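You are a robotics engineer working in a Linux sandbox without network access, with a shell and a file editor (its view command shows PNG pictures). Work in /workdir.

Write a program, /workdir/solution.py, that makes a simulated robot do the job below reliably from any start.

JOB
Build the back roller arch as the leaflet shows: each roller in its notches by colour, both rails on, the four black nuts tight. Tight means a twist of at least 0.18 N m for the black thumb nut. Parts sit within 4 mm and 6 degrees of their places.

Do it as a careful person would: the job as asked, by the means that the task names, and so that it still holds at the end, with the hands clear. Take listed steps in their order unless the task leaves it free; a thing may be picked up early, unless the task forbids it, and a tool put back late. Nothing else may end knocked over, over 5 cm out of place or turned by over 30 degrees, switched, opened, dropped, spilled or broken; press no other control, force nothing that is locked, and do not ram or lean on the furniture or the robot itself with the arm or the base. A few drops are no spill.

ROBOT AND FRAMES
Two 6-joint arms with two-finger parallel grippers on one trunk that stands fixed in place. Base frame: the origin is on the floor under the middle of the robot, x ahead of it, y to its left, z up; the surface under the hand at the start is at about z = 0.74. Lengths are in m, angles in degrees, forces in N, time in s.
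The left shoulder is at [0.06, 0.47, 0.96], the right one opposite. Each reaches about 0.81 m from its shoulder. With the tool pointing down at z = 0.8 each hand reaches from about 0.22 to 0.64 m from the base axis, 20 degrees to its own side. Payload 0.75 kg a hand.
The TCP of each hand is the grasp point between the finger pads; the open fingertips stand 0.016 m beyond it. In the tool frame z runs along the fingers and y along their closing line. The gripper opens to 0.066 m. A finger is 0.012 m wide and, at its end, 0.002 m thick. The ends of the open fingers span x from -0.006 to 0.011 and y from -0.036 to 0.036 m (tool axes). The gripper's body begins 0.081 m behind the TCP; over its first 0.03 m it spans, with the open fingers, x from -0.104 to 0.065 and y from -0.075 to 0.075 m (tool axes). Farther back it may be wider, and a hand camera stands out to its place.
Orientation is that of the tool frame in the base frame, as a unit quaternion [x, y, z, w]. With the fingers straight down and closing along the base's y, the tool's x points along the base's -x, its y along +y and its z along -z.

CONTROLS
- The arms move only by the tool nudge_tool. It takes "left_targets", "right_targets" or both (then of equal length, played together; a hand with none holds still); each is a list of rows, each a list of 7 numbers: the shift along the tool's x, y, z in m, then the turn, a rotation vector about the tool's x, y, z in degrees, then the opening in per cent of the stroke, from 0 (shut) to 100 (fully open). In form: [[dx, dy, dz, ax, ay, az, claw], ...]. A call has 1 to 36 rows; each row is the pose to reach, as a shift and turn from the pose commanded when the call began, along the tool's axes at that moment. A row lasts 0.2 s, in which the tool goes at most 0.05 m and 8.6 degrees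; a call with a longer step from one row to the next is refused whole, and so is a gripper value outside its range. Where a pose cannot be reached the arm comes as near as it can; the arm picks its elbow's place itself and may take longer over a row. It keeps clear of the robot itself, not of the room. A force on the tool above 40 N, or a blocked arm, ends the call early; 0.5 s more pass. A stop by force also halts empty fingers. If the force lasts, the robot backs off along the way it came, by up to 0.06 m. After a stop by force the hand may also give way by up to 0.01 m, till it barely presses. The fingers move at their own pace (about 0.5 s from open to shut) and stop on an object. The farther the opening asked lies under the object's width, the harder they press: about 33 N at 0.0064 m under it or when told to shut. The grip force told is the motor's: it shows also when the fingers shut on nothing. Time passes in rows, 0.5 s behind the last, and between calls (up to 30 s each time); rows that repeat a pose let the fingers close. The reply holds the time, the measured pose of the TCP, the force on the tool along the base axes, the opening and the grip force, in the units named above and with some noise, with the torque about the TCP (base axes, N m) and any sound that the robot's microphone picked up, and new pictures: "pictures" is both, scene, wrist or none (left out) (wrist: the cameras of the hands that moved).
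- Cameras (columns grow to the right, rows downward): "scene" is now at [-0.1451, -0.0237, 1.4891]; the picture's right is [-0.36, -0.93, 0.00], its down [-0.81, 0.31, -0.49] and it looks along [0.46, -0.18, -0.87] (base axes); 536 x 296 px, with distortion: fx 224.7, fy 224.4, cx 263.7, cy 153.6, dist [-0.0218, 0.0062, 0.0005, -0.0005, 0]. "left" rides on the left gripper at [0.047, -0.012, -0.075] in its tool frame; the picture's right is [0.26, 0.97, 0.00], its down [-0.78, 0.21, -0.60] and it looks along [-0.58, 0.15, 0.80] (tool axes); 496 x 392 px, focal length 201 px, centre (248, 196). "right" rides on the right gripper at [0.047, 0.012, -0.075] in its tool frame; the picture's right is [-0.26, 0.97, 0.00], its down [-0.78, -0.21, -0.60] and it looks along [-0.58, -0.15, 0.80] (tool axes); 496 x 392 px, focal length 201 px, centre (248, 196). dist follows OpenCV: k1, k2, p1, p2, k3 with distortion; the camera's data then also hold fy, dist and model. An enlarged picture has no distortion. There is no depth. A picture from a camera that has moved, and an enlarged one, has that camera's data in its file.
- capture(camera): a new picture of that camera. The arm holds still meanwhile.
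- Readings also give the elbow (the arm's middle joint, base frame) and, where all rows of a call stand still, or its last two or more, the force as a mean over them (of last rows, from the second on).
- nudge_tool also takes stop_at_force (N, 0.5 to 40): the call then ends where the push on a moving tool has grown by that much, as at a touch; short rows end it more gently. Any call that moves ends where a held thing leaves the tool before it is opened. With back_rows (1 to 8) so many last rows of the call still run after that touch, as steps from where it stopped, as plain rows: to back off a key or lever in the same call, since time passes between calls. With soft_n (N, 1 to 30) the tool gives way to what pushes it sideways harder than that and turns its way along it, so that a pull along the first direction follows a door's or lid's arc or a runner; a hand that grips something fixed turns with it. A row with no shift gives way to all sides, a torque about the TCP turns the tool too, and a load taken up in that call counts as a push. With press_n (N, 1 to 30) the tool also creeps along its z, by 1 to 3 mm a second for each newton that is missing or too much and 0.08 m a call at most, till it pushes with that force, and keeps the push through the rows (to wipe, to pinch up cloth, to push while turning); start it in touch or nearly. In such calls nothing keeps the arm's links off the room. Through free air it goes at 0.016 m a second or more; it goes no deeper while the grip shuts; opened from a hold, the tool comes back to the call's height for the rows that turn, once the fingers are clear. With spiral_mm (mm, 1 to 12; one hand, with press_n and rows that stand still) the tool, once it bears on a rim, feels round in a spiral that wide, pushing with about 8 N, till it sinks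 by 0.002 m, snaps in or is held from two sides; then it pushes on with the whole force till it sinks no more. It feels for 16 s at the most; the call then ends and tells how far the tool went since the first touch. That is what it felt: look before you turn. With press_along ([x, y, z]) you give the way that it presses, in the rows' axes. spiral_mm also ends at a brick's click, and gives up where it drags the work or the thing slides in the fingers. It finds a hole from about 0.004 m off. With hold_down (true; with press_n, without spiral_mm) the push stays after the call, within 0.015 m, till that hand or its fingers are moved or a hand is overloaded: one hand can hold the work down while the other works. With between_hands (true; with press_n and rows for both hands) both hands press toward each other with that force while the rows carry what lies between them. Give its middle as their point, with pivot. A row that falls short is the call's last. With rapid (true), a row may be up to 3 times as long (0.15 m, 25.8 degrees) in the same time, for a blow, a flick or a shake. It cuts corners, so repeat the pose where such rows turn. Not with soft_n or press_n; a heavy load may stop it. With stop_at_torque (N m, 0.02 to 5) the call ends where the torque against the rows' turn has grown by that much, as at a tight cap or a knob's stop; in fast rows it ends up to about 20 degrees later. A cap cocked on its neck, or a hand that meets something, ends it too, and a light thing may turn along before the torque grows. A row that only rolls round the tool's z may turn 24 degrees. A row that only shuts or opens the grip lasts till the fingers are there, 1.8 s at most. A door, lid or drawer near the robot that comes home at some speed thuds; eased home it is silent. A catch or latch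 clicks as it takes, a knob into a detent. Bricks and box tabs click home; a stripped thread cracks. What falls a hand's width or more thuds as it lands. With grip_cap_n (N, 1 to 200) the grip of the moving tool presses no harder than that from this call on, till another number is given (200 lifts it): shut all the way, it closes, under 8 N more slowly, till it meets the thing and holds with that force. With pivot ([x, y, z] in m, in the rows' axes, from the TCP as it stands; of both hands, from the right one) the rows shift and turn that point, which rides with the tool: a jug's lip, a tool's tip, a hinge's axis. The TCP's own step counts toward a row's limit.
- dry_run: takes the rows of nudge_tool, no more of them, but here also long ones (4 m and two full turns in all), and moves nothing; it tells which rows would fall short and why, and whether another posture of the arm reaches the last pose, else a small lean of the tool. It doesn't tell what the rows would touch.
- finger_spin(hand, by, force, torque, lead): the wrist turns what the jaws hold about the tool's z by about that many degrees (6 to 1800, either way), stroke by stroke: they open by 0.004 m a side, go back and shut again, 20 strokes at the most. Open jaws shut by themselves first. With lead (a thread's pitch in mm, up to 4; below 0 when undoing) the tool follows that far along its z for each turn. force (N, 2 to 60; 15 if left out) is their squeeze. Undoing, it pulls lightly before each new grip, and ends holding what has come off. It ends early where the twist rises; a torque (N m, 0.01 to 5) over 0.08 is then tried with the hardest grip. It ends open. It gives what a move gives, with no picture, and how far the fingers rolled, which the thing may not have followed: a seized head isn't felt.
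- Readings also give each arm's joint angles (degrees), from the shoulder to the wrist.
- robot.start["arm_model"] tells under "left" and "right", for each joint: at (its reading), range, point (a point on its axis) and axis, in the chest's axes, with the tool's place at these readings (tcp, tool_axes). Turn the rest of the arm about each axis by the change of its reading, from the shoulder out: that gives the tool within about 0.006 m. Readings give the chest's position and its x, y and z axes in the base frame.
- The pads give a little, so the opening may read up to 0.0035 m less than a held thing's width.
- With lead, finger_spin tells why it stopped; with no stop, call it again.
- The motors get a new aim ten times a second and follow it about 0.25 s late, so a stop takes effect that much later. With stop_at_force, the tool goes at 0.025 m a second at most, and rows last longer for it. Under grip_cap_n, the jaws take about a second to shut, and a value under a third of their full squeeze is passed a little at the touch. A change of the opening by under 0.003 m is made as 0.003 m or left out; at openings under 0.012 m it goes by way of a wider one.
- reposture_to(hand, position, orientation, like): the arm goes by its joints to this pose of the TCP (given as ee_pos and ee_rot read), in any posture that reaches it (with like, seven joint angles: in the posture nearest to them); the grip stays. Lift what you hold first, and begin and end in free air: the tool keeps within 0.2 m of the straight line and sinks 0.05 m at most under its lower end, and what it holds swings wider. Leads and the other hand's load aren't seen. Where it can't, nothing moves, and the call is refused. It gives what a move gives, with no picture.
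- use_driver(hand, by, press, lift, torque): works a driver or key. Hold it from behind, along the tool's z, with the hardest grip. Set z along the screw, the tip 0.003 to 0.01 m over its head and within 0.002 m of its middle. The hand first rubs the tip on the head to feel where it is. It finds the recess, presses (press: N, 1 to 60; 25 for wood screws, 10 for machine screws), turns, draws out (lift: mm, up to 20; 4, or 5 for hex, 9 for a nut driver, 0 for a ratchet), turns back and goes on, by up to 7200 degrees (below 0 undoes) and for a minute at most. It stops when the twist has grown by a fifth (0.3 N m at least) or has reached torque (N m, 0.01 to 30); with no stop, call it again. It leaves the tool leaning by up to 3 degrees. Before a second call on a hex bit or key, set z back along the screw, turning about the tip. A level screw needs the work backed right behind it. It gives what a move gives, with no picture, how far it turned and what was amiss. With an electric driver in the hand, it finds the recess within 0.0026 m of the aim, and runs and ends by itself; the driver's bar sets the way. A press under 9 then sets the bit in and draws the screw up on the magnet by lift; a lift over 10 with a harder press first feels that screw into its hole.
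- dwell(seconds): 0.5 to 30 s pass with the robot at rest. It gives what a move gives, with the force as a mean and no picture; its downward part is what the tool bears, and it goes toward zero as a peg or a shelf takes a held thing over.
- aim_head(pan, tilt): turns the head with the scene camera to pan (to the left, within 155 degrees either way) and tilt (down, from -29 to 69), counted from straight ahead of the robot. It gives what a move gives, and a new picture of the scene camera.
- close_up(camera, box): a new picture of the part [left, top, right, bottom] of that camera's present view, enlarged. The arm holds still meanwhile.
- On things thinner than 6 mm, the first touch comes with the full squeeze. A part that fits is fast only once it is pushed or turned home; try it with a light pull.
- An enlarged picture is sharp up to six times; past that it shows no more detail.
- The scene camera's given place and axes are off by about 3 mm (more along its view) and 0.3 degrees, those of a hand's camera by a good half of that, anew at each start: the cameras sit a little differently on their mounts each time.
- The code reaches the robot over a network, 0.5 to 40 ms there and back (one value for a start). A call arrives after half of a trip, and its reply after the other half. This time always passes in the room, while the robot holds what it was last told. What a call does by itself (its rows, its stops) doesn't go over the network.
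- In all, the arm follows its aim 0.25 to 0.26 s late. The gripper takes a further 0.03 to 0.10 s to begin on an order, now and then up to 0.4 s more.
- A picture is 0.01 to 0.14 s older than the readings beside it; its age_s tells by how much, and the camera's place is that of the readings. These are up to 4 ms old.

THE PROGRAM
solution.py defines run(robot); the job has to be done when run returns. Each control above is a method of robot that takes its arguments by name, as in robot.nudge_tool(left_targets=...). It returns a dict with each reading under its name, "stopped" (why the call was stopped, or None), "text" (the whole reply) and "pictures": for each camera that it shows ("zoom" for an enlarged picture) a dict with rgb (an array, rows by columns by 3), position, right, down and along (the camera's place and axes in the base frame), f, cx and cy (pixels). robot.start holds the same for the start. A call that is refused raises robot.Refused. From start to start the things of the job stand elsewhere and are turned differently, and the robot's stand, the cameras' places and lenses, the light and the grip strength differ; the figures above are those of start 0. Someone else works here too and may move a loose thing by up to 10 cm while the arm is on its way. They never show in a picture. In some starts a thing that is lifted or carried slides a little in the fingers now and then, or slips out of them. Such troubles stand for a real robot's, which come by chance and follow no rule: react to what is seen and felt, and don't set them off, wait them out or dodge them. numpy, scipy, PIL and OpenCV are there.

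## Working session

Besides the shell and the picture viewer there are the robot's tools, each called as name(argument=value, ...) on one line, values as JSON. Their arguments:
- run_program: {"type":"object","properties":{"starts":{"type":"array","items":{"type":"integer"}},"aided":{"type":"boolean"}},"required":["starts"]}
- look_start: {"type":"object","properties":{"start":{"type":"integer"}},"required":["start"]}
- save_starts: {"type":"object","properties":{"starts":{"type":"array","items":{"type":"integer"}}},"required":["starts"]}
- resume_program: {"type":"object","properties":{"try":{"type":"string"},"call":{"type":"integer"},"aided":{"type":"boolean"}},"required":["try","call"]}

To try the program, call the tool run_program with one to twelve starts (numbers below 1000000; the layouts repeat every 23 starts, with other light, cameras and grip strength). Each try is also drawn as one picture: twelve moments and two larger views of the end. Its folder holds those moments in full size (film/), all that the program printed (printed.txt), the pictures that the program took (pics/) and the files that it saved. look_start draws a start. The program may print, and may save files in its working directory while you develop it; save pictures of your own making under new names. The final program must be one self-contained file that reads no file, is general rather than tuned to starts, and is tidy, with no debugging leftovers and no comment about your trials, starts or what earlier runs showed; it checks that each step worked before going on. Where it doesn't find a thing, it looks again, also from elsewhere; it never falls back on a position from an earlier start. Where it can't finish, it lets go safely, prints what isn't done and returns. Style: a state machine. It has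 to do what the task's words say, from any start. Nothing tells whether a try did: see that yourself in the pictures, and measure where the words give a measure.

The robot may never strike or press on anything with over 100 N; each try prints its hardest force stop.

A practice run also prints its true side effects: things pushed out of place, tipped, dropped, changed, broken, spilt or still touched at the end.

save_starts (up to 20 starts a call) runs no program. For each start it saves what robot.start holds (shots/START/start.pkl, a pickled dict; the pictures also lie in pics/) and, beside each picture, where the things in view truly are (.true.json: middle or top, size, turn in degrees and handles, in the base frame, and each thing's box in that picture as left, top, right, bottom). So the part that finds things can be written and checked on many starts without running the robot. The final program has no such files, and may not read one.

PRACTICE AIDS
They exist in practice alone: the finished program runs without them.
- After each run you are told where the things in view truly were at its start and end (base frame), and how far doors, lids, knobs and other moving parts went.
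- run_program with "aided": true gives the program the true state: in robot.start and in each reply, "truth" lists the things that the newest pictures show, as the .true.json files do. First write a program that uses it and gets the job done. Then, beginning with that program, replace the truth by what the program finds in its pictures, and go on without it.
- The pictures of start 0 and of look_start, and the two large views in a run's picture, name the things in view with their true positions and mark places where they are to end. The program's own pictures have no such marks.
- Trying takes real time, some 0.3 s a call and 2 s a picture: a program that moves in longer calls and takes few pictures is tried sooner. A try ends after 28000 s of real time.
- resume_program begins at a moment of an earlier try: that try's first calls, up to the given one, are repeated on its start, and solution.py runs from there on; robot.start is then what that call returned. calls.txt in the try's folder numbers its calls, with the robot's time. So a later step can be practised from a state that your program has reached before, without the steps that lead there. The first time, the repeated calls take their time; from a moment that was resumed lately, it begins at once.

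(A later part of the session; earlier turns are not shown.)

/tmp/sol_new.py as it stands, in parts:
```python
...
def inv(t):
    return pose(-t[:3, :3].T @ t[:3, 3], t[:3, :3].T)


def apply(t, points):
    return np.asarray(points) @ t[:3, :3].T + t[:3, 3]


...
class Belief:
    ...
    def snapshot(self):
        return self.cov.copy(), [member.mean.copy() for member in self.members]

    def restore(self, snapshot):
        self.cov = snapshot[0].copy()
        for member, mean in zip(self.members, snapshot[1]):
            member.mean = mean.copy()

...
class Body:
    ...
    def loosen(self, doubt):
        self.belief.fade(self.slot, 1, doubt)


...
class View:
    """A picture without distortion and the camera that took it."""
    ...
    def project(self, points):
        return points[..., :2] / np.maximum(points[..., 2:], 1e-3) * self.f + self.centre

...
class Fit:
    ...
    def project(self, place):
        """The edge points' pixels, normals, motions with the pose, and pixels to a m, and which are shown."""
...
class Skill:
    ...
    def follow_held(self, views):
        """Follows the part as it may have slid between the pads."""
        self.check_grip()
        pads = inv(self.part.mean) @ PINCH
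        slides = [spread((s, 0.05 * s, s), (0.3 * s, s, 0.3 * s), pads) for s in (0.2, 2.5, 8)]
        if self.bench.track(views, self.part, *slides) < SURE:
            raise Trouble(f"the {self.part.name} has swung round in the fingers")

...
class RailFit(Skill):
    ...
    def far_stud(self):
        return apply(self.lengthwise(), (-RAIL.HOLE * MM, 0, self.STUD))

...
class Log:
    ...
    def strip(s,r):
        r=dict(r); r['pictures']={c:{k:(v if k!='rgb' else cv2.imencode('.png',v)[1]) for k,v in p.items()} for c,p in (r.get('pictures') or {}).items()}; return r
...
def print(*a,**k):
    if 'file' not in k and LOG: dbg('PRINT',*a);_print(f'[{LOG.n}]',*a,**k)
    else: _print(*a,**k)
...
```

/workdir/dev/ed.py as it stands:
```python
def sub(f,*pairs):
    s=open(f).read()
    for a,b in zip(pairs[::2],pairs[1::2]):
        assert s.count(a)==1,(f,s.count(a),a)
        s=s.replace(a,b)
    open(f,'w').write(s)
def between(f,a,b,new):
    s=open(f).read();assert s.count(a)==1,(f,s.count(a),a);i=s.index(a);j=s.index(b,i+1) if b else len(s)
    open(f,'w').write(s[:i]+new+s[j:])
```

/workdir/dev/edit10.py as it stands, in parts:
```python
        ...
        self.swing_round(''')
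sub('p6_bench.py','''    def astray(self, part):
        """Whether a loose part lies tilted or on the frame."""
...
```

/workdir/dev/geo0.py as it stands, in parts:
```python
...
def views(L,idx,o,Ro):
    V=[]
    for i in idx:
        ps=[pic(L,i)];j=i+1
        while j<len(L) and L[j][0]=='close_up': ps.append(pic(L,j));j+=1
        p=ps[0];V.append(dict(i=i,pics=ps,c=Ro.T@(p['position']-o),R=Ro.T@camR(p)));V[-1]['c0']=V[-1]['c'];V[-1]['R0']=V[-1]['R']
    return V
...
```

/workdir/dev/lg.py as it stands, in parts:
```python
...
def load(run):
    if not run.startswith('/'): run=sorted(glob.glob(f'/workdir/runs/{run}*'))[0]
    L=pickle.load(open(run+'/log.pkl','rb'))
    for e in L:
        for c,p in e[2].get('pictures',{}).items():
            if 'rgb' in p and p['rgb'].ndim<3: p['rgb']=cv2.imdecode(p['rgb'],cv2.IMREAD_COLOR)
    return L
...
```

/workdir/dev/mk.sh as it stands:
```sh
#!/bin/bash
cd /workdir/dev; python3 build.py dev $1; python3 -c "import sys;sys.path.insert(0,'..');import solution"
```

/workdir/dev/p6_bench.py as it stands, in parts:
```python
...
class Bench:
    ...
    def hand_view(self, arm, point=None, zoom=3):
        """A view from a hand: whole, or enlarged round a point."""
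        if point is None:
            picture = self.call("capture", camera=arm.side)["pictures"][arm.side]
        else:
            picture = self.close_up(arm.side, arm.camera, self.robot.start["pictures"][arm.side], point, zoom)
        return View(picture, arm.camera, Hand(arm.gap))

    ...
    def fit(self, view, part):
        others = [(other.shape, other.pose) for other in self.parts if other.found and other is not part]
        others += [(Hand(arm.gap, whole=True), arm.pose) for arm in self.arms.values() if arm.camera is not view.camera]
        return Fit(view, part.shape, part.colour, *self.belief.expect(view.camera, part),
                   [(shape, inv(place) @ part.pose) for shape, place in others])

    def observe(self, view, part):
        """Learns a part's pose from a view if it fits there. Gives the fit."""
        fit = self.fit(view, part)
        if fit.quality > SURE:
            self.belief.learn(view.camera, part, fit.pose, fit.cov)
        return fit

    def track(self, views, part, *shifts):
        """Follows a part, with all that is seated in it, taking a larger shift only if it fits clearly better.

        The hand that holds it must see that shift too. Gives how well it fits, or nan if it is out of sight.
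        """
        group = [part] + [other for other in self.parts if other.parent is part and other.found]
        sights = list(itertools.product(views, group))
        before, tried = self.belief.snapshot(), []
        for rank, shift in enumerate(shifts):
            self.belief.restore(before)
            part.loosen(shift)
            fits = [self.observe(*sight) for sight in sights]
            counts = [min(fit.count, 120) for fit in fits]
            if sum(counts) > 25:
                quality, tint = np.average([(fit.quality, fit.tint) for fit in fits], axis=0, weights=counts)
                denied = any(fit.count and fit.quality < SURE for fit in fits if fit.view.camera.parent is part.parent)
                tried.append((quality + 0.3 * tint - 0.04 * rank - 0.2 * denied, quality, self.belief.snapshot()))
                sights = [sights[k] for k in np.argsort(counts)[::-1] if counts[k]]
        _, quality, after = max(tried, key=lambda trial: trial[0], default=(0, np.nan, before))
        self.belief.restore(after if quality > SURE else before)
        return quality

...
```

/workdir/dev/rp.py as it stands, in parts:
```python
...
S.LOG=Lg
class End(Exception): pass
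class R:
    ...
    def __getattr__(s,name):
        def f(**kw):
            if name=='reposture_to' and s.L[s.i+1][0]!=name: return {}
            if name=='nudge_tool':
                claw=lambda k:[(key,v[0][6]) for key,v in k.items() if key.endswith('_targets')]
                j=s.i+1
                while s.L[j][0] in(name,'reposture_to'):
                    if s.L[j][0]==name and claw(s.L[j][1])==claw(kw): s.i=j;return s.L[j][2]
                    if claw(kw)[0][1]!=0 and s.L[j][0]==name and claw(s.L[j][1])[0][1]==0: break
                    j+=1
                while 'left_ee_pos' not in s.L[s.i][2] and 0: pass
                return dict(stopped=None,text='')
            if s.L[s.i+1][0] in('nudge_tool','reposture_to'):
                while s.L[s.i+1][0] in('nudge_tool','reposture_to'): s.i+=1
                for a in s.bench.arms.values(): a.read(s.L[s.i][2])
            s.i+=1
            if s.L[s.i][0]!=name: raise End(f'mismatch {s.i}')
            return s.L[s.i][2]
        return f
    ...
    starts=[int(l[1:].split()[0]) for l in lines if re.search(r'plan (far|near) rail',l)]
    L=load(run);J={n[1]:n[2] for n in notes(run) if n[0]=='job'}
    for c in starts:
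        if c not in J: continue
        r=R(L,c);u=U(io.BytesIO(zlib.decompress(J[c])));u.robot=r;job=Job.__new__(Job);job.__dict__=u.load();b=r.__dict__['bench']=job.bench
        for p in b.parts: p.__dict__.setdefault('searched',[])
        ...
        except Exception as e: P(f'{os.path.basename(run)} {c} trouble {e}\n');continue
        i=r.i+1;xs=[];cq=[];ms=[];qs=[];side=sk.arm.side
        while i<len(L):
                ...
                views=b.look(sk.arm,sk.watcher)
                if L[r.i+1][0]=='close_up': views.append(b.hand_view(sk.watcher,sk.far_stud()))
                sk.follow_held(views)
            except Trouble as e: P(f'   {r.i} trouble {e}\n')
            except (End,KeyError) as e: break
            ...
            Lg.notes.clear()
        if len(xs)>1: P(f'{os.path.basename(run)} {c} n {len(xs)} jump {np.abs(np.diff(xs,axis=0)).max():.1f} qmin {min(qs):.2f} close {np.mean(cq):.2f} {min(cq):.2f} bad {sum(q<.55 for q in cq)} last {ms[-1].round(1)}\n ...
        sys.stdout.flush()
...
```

```bash
cd /workdir/dev; tail -5 /tmp/old.txt | cut -c1-200; tail -2 /tmp/new.txt; ps aux | grep rp.py | head -3; free -g
```

```text
040_start195575 247 n 16 jump 0.7 qmin 0.69 close 0.86 0.85 bad 0 last [ 1.1 -0.7  2.9  1.1 -0.3  4.7]
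040_start195575 318 n 7 jump 0.2 qmin 0.73 close 0.88 0.88 bad 0 last [ 0.5  0.5  1.2  0.5 -0.6  3.4]
040_start203921 216 trouble stopped in row 8 (left hand): the held thing left the tool; the commanded pose is now the measured one
040_start203921 239 n 19 jump 1.0 qmin 0.71 close 0.87 0.85 bad 0 last [-0.6  0.9  3.4 -0.6 -0.1  5.2]
040_start203921 323 n 24 jump 0.6 qmin 0.69 close 0.84 0.77 bad 0 last [-0.8 -0.8  4.8 -0.8 -0.6  6.4]
043_start477379 215 n 7 jump 0.2 qmin 0.73 close 0.88 0.85 bad 0 last [-1.1  0.6  3.6 -1.1  0.2  4.6]
043_start477379 255 n 12 jump 0.3 qmin 0.78 close 0.89 0.87 bad 0 last [ 0.1 -0.8  2.3  0.1 -0.9  4.4]
agent    12656  0.0  0.0   4320  2680 ?        S    17:28   0:00 grep rp.py
               total        used        free      shared  buff/cache   available
Mem:               3           2           1           0           0           1
Swap:              0           0           0
```

```bash
cd /workdir/dev; pkill -f rp.py; python3 - <<'EOF'
from ed import *
sub('rp.py',"    L=load(run);J=","    L=None;import gc;gc.collect();L=pickle.load(open(run+'/log.pkl','rb'));dec(L[0][2]);J=",
"raise End(f'mismatch {s.i}')\n            return s.L[s.i][2]","raise End(f'mismatch {s.i}')\n            return dec(s.L[s.i][2])",
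"class End(","def dec(r):\n    for p in r['pictures'].values():\n        if p['rgb'].ndim<3: p['rgb']=cv2.imdecode(p['rgb'],cv2.IMREAD_COLOR)\n    return r\nclass End(",
"r=R(L,c);","RANDOM.bit_generator.state=np.random.default_rng(c).bit_generator.state;r=R(L,c);")
f='p6_bench.py'
between(f,'        before, tried = self.belief.snapshot(), []','        self.belief.restore(after if','''        before, tried, own = self.belief.snapshot(), [], []
        for rank, shift in enumerate(shifts):
            self.belief.restore(before)
            part.loosen(shift)
            fits = [self.observe(*sight) for sight in sights]
            counts = [min(fit.count, 120) for fit in fits]
            own.append(sum(fit.quality for fit in fits if fit.view.camera.parent is part.parent))
            if sum(counts) > 25:
                quality, tint = np.average([(fit.quality, fit.tint) for fit in fits], axis=0, weights=counts)
                merit = quality + 0.3 * tint - 0.04 * rank - max(0, own[0] - own[-1] - 0.12)
                tried.append((merit, quality, self.belief.snapshot()))
                sights = [sights[k] for k in np.argsort(counts)[::-1] if counts[k]]
        _, quality, after = max(tried, key=lambda trial: trial[0], default=(0, np.nan, before))
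''')
sub(f,"The hand that holds it must see that shift too.","A hand that holds it must not see it worse for that.\n       ")
EOF
grep -n "Follows a part" -A6 p6_bench.py; ./mk.sh; cp ../solution.py /tmp/sol_new.py;  OMP_NUM_THREADS=1 python3 rp.py sol_new 043_start440664 "[]" 2>&1 | cut -c1-120 | awk '(NR>8&&NR<14)||NR%8==0||/jump/'; for m in old new; do (OMP_NUM_THREADS=1 nohup sh -c "for r in 043 040 038 035; do for d in ../runs/\${r}_*; do python3 rp.py sol_$m \$(basename \$d); done; done" > /tmp/$m.txt 2>&1 &) ; done; sleep 480; wc -l /tmp/old.txt /tmp/new.txt
```

```text
163:        """Follows a part, with all that is seated in it, taking a larger shift only if it fits clearly better.
164-
165-        A hand that holds it must not see it worse for that.
166-        Gives how well it fits, or nan if it is out of sight.
167-        """
168-        group = [part] + [other for other in self.parts if other.parent is part and other.found]
169-        sights = list(itertools.product(views, group))
249 0.58 [-1.4 -0.1  2.2] [ 0.6  0.6 11.4  0.3  0.4 26.1]
252 0.81 [-1.3 -0.1  1.8] [ 0.3 -0.9  6.7  0.2  0.6 12.8]
255 0.60 [-1.3 -0.   1.8] [ 0.8 -0.1  3.5  0.8  0.6  5.7]
258 0.74 [-1.   0.1  0.2] [ 1.2 -0.6  7.6  1.2 -1.3  6. ]
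261 0.74 [-1.1  0.1  0.3] [ 1.4 -0.7  2.9  1.4 -1.5  6.4]
264 0.72 [-1.7  0.   2. ] [ 1.1 -1.8  4.5  0.1 -4.7 29.6]
276 0.59 [-2.1 -0.1  2.2] [-0.5 -1.9 13.6 -1.2  0.6 34.2]
304 0.58 [-2.9 -0.2  3.1] [-1.4 -2.8 19.3 -1.6 -0.9 31.2]
330 0.70 [-1.3 -0.   2.3] [ 1.8 -1.3  8.7  1.8 -1.2  4.7]
359 0.59 [-3.3 -0.2  4.2] [-1.4 -2.1 11.2 -1.7  1.5 25.7]
384 0.76 [-2.1  0.1  2.5] [ 1.3 -0.4 12.8  0.6 -0.1 34.7]
410 0.76 [-2.6 -0.1  2.8] [ 0.4 -2.1 14.6  0.  -3.5 30.7]
434 0.69 [-2.7  0.1  1.1] [ 1.5 -2.   8.9  1.1 -8.7 23.1]
043_start440664 206 n 68 jump 1.9 qmin 0.51 close 0.63 0.37 bad 8 last [ 2.6 -1.9  8.7  2.5 -9.4  7.2]
  50 /tmp/old.txt
  49 /tmp/new.txt
  99 total
```

```bash
sleep 560; wc -l /tmp/old.txt /tmp/new.txt; pgrep -f rp.py | wc -l
```

```text
  105 /tmp/old.txt
  105 /tmp/new.txt
  210 total
0
```

```bash
cd /workdir/dev; cat > cmp.py <<'EOF'
import sys,numpy as np
def rd(f):
    d={}
    for l in open(f):
        if ' jump ' in l:
            w=l.split();d[w[0],w[1]]=(int(w[3]),float(w[5]),float(w[7]),float(w[9]),float(w[10]),int(w[12]),np.array(l.split('last')[1].strip(' []\n').split(),float))
    return d
D=[rd(f) for f in sys.argv[1:]];keys=[k for k in D[0] if all(k in d for d in D)]
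print(len(keys),'rails')
for d,f in zip(D,sys.argv[1:]): print(f,'close',np.mean([d[k][3] for k in keys]).round(3),'bad',sum(d[k][5] for k in keys),'jumps>3',sum(d[k][1]>3 for k in keys),'qmin',min(d[k][2] for k in keys),'troubles',sum(l.startswith('   ') and 'trouble' in l for l in open(f)))
for k in keys:
    if any(d[k][5] or d[k][1]>2.5 or d[k][6][2]>8 for d in D): print(*k,' | '.join(f"n{d[k][0]} j{d[k][1]} c{d[k][3]} bad{d[k][5]} {d[k][6][[0,1,2,5]]}" for d in D))
EOF
sleep 100; python3 cmp.py /tmp/old.txt /tmp/new.txt
```

```text
97 rails
/tmp/old.txt close 0.847 bad 13 jumps>3 7 qmin 0.5 troubles 0
/tmp/new.txt close 0.842 bad 22 jumps>3 4 qmin 0.51 troubles 0
043_start255531 255 n7 j0.4 c0.56 bad1 [-0.2 -0.1  3.2  4.7] | n7 j0.4 c0.56 bad1 [-0.2 -0.1  3.2  4.7]
043_start304382 243 n43 j1.0 c0.87 bad0 [ 1.2  5.5 20.7 28.5] | n43 j1.0 c0.87 bad0 [ 1.2  5.5 20.7 28.5]
043_start304382 426 n46 j4.0 c0.84 bad1 [ 0.4  2.4 20.9 29.5] | n46 j4.0 c0.84 bad1 [ 0.4  2.4 20.9 29.5]
043_start304382 667 n39 j0.5 c0.84 bad0 [-0.6  2.1 22.  28.7] | n39 j0.5 c0.84 bad0 [-0.6  2.1 22.  28.7]
043_start320313 315 n12 j3.2 c0.75 bad0 [0.1 0.9 4.5 5. ] | n12 j0.5 c0.52 bad2 [0.1 1.4 4.6 5.1]
043_start440664 206 n68 j26.7 c0.7 bad2 [ 0.4 -4.1 26.8  4.6] | n68 j1.9 c0.63 bad8 [ 2.6 -1.9  8.7  7.2]
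040_start935299 184 n11 j4.8 c0.86 bad0 [ 0.  -1.9  6.9  4.2] | n11 j0.3 c0.65 bad1 [ 0.5 -1.4  4.   6.4]
038_start123457 257 n10 j0.8 c0.85 bad0 [ 1.2  1.2 12.   4.8] | n10 j0.8 c0.85 bad0 [ 1.2  1.2 12.   4.8]
038_start31417 192 n11 j0.1 c0.87 bad0 [ 0.  -1.6 17.7  3.4] | n11 j0.1 c0.87 bad0 [ 0.  -1.6 17.7  3.4]
038_start333334 202 n17 j2.4 c0.86 bad0 [-0.6 -1.7 13.2  5.4] | n17 j2.4 c0.86 bad0 [-0.6 -1.7 13.2  5.4]
038_start52361 284 n9 j3.2 c0.86 bad0 [ 0.9 -0.3  4.3  5. ] | n9 j3.2 c0.86 bad0 [ 0.9 -0.3  4.3  5. ]
038_start77003 275 n30 j5.5 c0.33 bad8 [ 161.9 -135.7  271.6   23.1] | n30 j24.2 c0.33 bad8 [ 162.6 -136.1  271.8   23.1]
038_start808080 276 n10 j3.1 c0.93 bad0 [-0.5  0.2  2.4  8. ] | n10 j3.1 c0.93 bad0 [-0.5  0.2  2.4  8. ]
038_start999331 204 n10 j1.5 c0.91 bad0 [-0.2 -1.5 21.   1.8] | n10 j1.0 c0.91 bad0 [ 0.8 -1.2 11.4  3.6]
035_start1605 242 n8 j0.2 c0.69 bad1 [0.4 0.4 2.8 4.1] | n8 j0.2 c0.69 bad1 [0.4 0.4 2.8 4.1]
035_start1908 280 n9 j1.2 c0.82 bad0 [-0.5 -1.2 11.6  3.8] | n9 j1.2 c0.82 bad0 [-0.5 -1.2 11.6  3.8]
035_start2009 242 n10 j0.7 c0.91 bad0 [-1.1 -1.3 15.9  6.1] | n10 j0.7 c0.91 bad0 [-1.1 -1.3 15.9  6.1]
```

```bash
cd /workdir/dev; cp /tmp/old.txt /tmp/A.txt; cp /tmp/new.txt /tmp/B.txt; python3 - <<'EOF'
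from ed import *
sub('rp.py','''                if L[r.i+1][0]=='close_up': views.append(b.hand_view(sk.watcher,sk.far_stud()))
                sk.follow_held(views)
''','''                if L[r.i+1][0]=='close_up': views.append(b.hand_view(sk.watcher,sk.far_stud()));near=views[2]
                else:
                    p=L[r.i][2]['pictures'][sk.watcher.side];c=views[1].project(apply(inv(views[1].camera.pose),sk.far_stud())).astype(int)
                    x,y=np.clip(c-(83,65),0,(496-166,392-130))
                    near=View(dict(p,rgb=p['rgb'][y:y+130,x:x+166],cx=p['cx']-x,cy=p['cy']-y),views[1].camera,views[1].hand)
                sk.follow_held([near,views[0]] if os.environ.get('V')=='E' else views)
                wq.append(b.fit(views[1],sk.part).quality);oq.append(b.fit(views[0],sk.part).quality)
''',"xs=[];cq=[];","xs=[];wq=[];oq=[];cq=[];","last {ms","whole {np.mean(wq):.2f} own {np.mean(oq):.2f} last {ms")
EOF
for d in 043_start440664 043_start320313 040_start935299 043_start255531 038_start31417 038_start999331 035_start1605; do V=E OMP_NUM_THREADS=1 python3 rp.py sol_old $d > /tmp/e1.txt &  V=E OMP_NUM_THREADS=1 python3 rp.py sol_new $d > /tmp/e2.txt; wait; sed 's/^/old /' /tmp/e1.txt; sed 's/^/new /' /tmp/e2.txt; done | cut -c1-170
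```

```text
old 043_start440664 [246 120] n 68 jump 20.3 qmin 0.61 close 0.81 0.74 bad 0 whole 0.57 own 0.76 last [ 2.3 -1.7  8.2  2.3 -9.5  6.5]
new 043_start440664 [246 119] n 68 jump 1.4 qmin 0.60 close 0.81 0.74 bad 0 whole 0.57 own 0.77 last [  3.   -1.6   8.    2.8 -11.1   6.3]
old 043_start320313 [249 114] n 24 jump 0.3 qmin 0.62 close 0.90 0.86 bad 0 whole 0.74 own 0.66 last [-0.9  0.1  6.3 -0.9 -0.8  4.9]
old 043_start320313 [249 115] n 12 jump 0.4 qmin 0.67 close 0.80 0.76 bad 0 whole 0.59 own 0.81 last [0.  1.1 4.5 0.  1.7 4.9]
new 043_start320313 [249 114] n 24 jump 0.3 qmin 0.62 close 0.90 0.86 bad 0 whole 0.74 own 0.66 last [-0.9  0.1  6.3 -0.9 -0.8  4.9]
new 043_start320313 [249 115] n 12 jump 0.4 qmin 0.67 close 0.80 0.76 bad 0 whole 0.59 own 0.81 last [0.  1.1 4.5 0.  1.7 4.9]
old 040_start935299 [249 119] n 11 jump 0.9 qmin 0.61 close 0.83 0.80 bad 0 whole 0.53 own 0.83 last [ 0.2 -2.6 17.1  0.  -0.4  5.6]
old 040_start935299 [247 114] n 19 jump 2.3 qmin 0.66 close 0.88 0.67 bad 0 whole 0.63 own 0.72 last [-1.7 -0.6  5.4 -1.7  0.1  5.5]
new 040_start935299 [249 119] n 11 jump 0.9 qmin 0.61 close 0.83 0.80 bad 0 whole 0.53 own 0.83 last [ 0.2 -2.6 17.1  0.  -0.4  5.6]
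new 040_start935299 [247 114] n 19 jump 2.3 qmin 0.66 close 0.88 0.67 bad 0 whole 0.63 own 0.72 last [-1.7 -0.6  5.4 -1.7  0.1  5.5]
old 043_start255531 [248 115] n 9 jump 1.1 qmin 0.61 close 0.87 0.84 bad 0 whole 0.62 own 0.72 last [-1.2 -0.8  4.  -1.2  1.4  3.5]
old 043_start255531 [239 114] n 7 jump 1.0 qmin 0.61 close 0.30 0.18 bad 2 whole 0.24 own 0.73 last [ 3.   4.9 59.4 -1.5 -0.1  5.2]
new 043_start255531 [248 115] n 9 jump 1.1 qmin 0.61 close 0.87 0.84 bad 0 whole 0.62 own 0.72 last [-1.2 -0.8  4.  -1.2  1.4  3.5]
new 043_start255531 [239 114] n 7 jump 1.0 qmin 0.61 close 0.30 0.18 bad 2 whole 0.24 own 0.73 last [ 3.   4.9 59.4 -1.5 -0.1  5.2]
old 038_start31417 [250 117] n 11 jump 0.6 qmin 0.68 close 0.87 0.85 bad 0 whole 0.70 own 0.76 last [-0.2  0.5  2.5 -0.2  1.1  3.6]
old 038_start31417 [246 119] n 12 jump 0.1 qmin 0.73 close 0.85 0.81 bad 0 whole 0.70 own 0.75 last [0.8 0.4 2.4 0.8 0.8 3.3]
new 038_start31417 [250 117] n 11 jump 0.6 qmin 0.68 close 0.87 0.85 bad 0 whole 0.70 own 0.76 last [-0.2  0.5  2.5 -0.2  1.1  3.6]
new 038_start31417 [246 119] n 12 jump 0.1 qmin 0.73 close 0.85 0.81 bad 0 whole 0.70 own 0.75 last [0.8 0.4 2.4 0.8 0.8 3.3]
old 038_start999331 [249 114] n 10 jump 0.4 qmin 0.69 close 0.91 0.91 bad 0 whole 0.69 own 0.76 last [ 0.7 -1.6 16.7  0.4  0.6  2.4]
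old 038_start999331 [247 114] n 7 jump 0.1 qmin 0.75 close 0.89 0.88 bad 0 whole 0.70 own 0.81 last [-0.7 -1.2  4.1 -0.8 -0.9  5.1]
new 038_start999331 [249 114] n 10 jump 0.4 qmin 0.69 close 0.91 0.91 bad 0 whole 0.69 own 0.76 last [ 0.7 -1.6 16.7  0.4  0.6  2.4]
new 038_start999331 [247 114] n 7 jump 0.1 qmin 0.75 close 0.89 0.88 bad 0 whole 0.70 own 0.81 last [-0.7 -1.2  4.1 -0.8 -0.9  5.1]
old 035_start1605 [249 115] n 7 jump 0.1 qmin 0.79 close 0.90 0.89 bad 0 whole 0.74 own 0.80 last [-1.1 -0.9  4.  -1.1 -0.2  4.4]
old 035_start1605 [249 113] n 8 jump 0.2 qmin 0.79 close 0.93 0.93 bad 0 whole 0.75 own 0.88 last [ 0.3  0.6  2.6  0.3 -0.   4. ]
new 035_start1605 [249 115] n 7 jump 0.1 qmin 0.79 close 0.90 0.89 bad 0 whole 0.74 own 0.80 last [-1.1 -0.9  4.  -1.1 -0.2  4.4]
new 035_start1605 [249 113] n 8 jump 0.2 qmin 0.79 close 0.93 0.93 bad 0 whole 0.75 own 0.88 last [ 0.3  0.6  2.6  0.3 -0.   4. ]
```

```bash
cd /workdir/dev; python3 - <<'EOF'
from ed import *
sub('rp.py',"""                sk.follow_held([near,views[0]] if os.environ.get('V')=='E' else views)
""","""                V=os.environ.get('V')
                if V=='F' or V=='G' and len(xs)<2: sk.follow_held(views[:2])
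                sk.follow_held([near,views[0]] if V else views)
""","c=views[1].project(apply(inv(views[1].camera.pose),sk.far_stud())).astype(int)\n                    x,y=np.clip(c-","cc=views[1].project(apply(inv(views[1].camera.pose),sk.far_stud())).astype(int)\n                    x,y=np.clip(cc-")
EOF
for m in F G; do (V=$m OMP_NUM_THREADS=1 nohup sh -c "for r in 043 040 038 035; do for d in ../runs/\${r}_*; do python3 rp.py sol_new \$(basename \$d); done; done" > /tmp/$m.txt 2>&1 &) ; done; sleep 575; wc -l /tmp/F.txt /tmp/G.txt
```

```text
   37 /tmp/F.txt
   54 /tmp/G.txt
   91 total
```

```bash
cd /workdir/dev; for i in $(seq 56); do pgrep -f "rp.py" >/dev/null || break; sleep 10; done; wc -l /tmp/F.txt /tmp/G.txt; python3 cmp.py /tmp/A.txt /tmp/F.txt /tmp/G.txt | cut -c1-200
```

```text
  100 /tmp/F.txt
  105 /tmp/G.txt
  205 total
91 rails
/tmp/A.txt close 0.844 bad 13 jumps>3 7 qmin 0.5 troubles 0
/tmp/F.txt close 0.859 bad 8 jumps>3 2 qmin 0.46 troubles 1
/tmp/G.txt close 0.858 bad 10 jumps>3 3 qmin 0.6 troubles 0
043_start255531 205 n9 j1.2 c0.86 bad0 [ 0.  -0.5  5.6  6.2] | n9 j0.8 c0.87 bad0 [-1.2 -1.3  8.5  4.6] | n9 j1.2 c0.87 bad0 [-1.3 -0.8  4.2  3.4]
043_start255531 255 n7 j0.4 c0.56 bad1 [-0.2 -0.1  3.2  4.7] | n7 j0.4 c0.74 bad0 [-0.2 -0.1  3.1  4.7] | n7 j0.2 c0.74 bad0 [-0.2 -0.2  3.1  4.9]
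043_start304382 243 n43 j1.0 c0.87 bad0 [ 1.2  5.5 20.7 28.5] | n43 j0.8 c0.88 bad0 [ 1.2  5.5 21.5 27.9] | n43 j1.6 c0.84 bad1 [ 1.3  5.7 20.9 26.7]
043_start304382 426 n46 j4.0 c0.84 bad1 [ 0.4  2.4 20.9 29.5] | n46 j4.2 c0.87 bad0 [ 0.4  2.2 21.7 28.9] | n46 j4.6 c0.86 bad0 [ 0.3  2.2 21.5 27.3]
043_start304382 667 n39 j0.5 c0.84 bad0 [-0.6  2.1 22.  28.7] | n39 j0.6 c0.84 bad0 [-0.6  2.1 22.  28.6] | n39 j0.9 c0.84 bad0 [-0.2  2.6 15.3 28.9]
043_start320313 315 n12 j3.2 c0.75 bad0 [0.1 0.9 4.5 5. ] | n12 j0.2 c0.78 bad0 [0.  1.1 4.5 4.9] | n12 j0.4 c0.79 bad0 [0.  1.1 4.5 4.9]
043_start329385 208 n7 j0.6 c0.86 bad0 [-0.8 -1.1  6.2  8.2] | n7 j0.5 c0.86 bad0 [-1.1 -1.   6.5  7.2] | n7 j2.1 c0.86 bad0 [-3.5 -1.1  9.   4.2]
043_start440664 206 n68 j26.7 c0.7 bad2 [ 0.4 -4.1 26.8  4.6] | n68 j2.2 c0.8 bad0 [ 2.9 -1.6  8.   6.9] | n68 j1.4 c0.81 bad0 [ 3.1 -1.6  8.   6.3]
040_start7290 213 n11 j1.2 c0.79 bad0 [ 1.  -0.7  2.2  5. ] | n11 j1.7 c0.86 bad0 [-0.8 -0.8  3.6  5.4] | n11 j1.0 c0.87 bad0 [-1.4 -1.3  9.7  3.2]
040_start935299 184 n11 j4.8 c0.86 bad0 [ 0.  -1.9  6.9  4.2] | n11 j1.0 c0.85 bad0 [ 0.3 -2.9 17.1  6.1] | n11 j1.0 c0.85 bad0 [ 0.2 -2.8 17.   5.4]
040_start935299 238 n19 j2.5 c0.85 bad0 [-0.1 -0.4  1.7  9.1] | n19 j12.2 c0.86 bad0 [-0.3 -0.8  1.7  8.9] | n19 j2.3 c0.88 bad0 [-1.7 -0.6  5.4  5.6]
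038_start123457 257 n10 j0.8 c0.85 bad0 [ 1.2  1.2 12.   4.8] | n10 j1.3 c0.86 bad0 [ 1.4 -1.2  2.7  5.3] | n10 j0.7 c0.86 bad0 [-0.6 -0.6  4.9  3.1]
038_start31417 192 n11 j0.1 c0.87 bad0 [ 0.  -1.6 17.7  3.4] | n11 j2.5 c0.88 bad0 [-0.9 -1.9 18.8  6.1] | n11 j0.6 c0.87 bad0 [-0.1  0.4  2.4  4. ]
038_start333334 202 n17 j2.4 c0.86 bad0 [-0.6 -1.7 13.2  5.4] | n17 j2.4 c0.86 bad0 [-0.6 -0.3  4.6  5.1] | n17 j0.4 c0.87 bad0 [ 0.2 -0.7  3.6  2.4]
038_start52361 284 n9 j3.2 c0.86 bad0 [ 0.9 -0.3  4.3  5. ] | n9 j0.3 c0.83 bad0 [ 0.8 -0.7  4.3  4.6] | n9 j0.3 c0.83 bad0 [ 0.6 -0.6  4.7  4.2]
038_start77003 275 n30 j5.5 c0.33 bad8 [ 161.9 -135.7  271.6   23.1] | n30 j2.3 c0.34 bad8 [ 155.2 -131.9  268.4   22.9] | n30 j6.6 c0.28 bad9 [ 149.1 -132.8  263.5   22.6]
038_start808080 276 n10 j3.1 c0.93 bad0 [-0.5  0.2  2.4  8. ] | n10 j2.9 c0.93 bad0 [-0.4  0.1  2.4  8. ] | n10 j0.2 c0.93 bad0 [-0.   0.4  3.6  4.6]
038_start90210 225 n7 j1.4 c0.83 bad0 [-0.4  0.4  3.   4.7] | n7 j2.5 c0.85 bad0 [-1.7 -2.  15.9  4. ] | n7 j0.7 c0.84 bad0 [-0.9  0.8  2.4  3.1]
038_start999331 204 n10 j1.5 c0.91 bad0 [-0.2 -1.5 21.   1.8] | n10 j1.3 c0.91 bad0 [ 0.7 -1.5 13.8  2.3] | n10 j0.5 c0.91 bad0 [ 0.7 -1.5 16.7  2.3]
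035_start1302 226 n12 j1.2 c0.8 bad0 [-0.3 -0.5  1.3  7.7] | n12 j2.5 c0.8 bad0 [-1.7 -0.8 10.6  6.2] | n12 j0.9 c0.81 bad0 [-1.8 -0.4  2.7  5.2]
035_start1403 270 n7 j0.1 c0.93 bad0 [-0.1 -1.5  6.7  6.1] | n7 j1.3 c0.93 bad0 [-1.3 -0.4  8.6  6.7] | n7 j1.4 c0.93 bad0 [-1.4 -0.2  8.6  6. ]
035_start1605 242 n8 j0.2 c0.69 bad1 [0.4 0.4 2.8 4.1] | n8 j0.3 c0.92 bad0 [0.2 0.6 3.  3.7] | n8 j0.2 c0.92 bad0 [0.3 0.7 2.6 4. ]
035_start1706 259 n8 j0.2 c0.85 bad0 [ 0.6 -1.8  3.9  5.8] | n8 j0.4 c0.85 bad0 [ 0.3 -1.9  4.1  5.4] | n8 j3.1 c0.85 bad0 [0.2 0.1 4.2 2.5]
035_start1908 225 n11 j1.3 c0.88 bad0 [-0.5  0.1  5.6  6.9] | n11 j1.1 c0.88 bad0 [-0.7 -0.2 10.4  5.7] | n11 j1.1 c0.87 bad0 [-1.9  0.8  6.2  3.5]
035_start1908 280 n9 j1.2 c0.82 bad0 [-0.5 -1.2 11.6  3.8] | n9 j2.2 c0.87 bad0 [-1.8 -1.6  5.1  3.6] | n9 j0.2 c0.88 bad0 [-0.4 -1.7  3.5  5.4]
035_start2009 242 n10 j0.7 c0.91 bad0 [-1.1 -1.3 15.9  6.1] | n10 j0.7 c0.91 bad0 [-1.  -0.6  6.1  6.6] | n10 j0.2 c0.91 bad0 [-1.1  0.9  5.6  6. ]
```

```bash
cd /workdir/dev; ls; wc -l p*.py; cat mk.sh; cat build.py
```

```text
an3.py
an4.py
an5.py
an6.py
an7.py
an8.py
an9.py
base0.py
build.py
cmp.py
col.py
col2.py
ctl.pkl
ctl.py
ctl2.pkl
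ctl3.pkl
d.sh
devlog.py
drops.py
e1.py
e10.py
e2.py
e3.py
e4.py
e5.py
e6.py
e7.py
e8.py
e9.py
e_ctl.py
e_peek.py
e_rol.py
ed.py
edit1.py
edit10.py
edit11.py
edit12.py
edit13.py
edit2.py
edit3.py
edit4.py
edit5.py
edit6.py
edit7.py
edit8.py
edit9.py
fing.py
fing2.py
fit1.pkl
fit1.py
fit2.py
fit3.py
geo0.py
kin_test.py
lg.py
mk.sh
mock.py
mock2.py
offplan.py
old
p1_kin.py
p2_shapes.py
p3_belief.py
p4_vision.py
p5_arm.py
p6_bench.py
p7_skills.py
p7b_relay.py
p8_job.py
prof.py
q.py
q1.py
q10.py
q11.py
q12.py
q13.py
q14.py
q15.py
q16.py
q17.py
q18.py
q19.py
q2.py
q20.py
q21.py
q22.py
q23.py
q24.py
q25.py
q26.py
q27.py
q28.py
q29.py
q3.py
q30.py
q31.py
q4.py
q5.py
q6.py
q7.py
q8.py
q9.py
res.py
rp.py
t1.py
t2.py
t3.py
t4.py
t5.py
vt.py
vt2.py
vt3.py
vt4.py
vt5.py
vt6.py
vt7.py
vt8.py
x_drop.py
x_res.py
x_t.py
x_t2.py
x_t3.py
x_t4.py
x_t5.py
x_t6.py
   194 p1_kin.py
   241 p2_shapes.py
    91 p3_belief.py
   272 p4_vision.py
   218 p5_arm.py
   330 p6_bench.py
   642 p7_skills.py
   116 p7b_relay.py
   133 p8_job.py
    10 prof.py
  2247 total
#!/bin/bash
cd /workdir/dev; python3 build.py dev $1; python3 -c "import sys;sys.path.insert(0,'..');import solution"
"""build.py final | dev [extra]"""
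import sys,glob
parts=['p1_kin','p2_shapes','p3_belief','p4_vision','p5_arm','p6_bench','p7_skills','p7b_relay','p8_job']
text='\n\n\n'.join(open(f'/workdir/dev/{p}.py').read().strip('\n') for p in parts)+'\n'
if sys.argv[1]!='final': text+=''.join(open('/workdir/dev/'+f).read() for f in ['devlog.py']+sys.argv[2:])
open('/workdir/solution.py','w').write(text)
```

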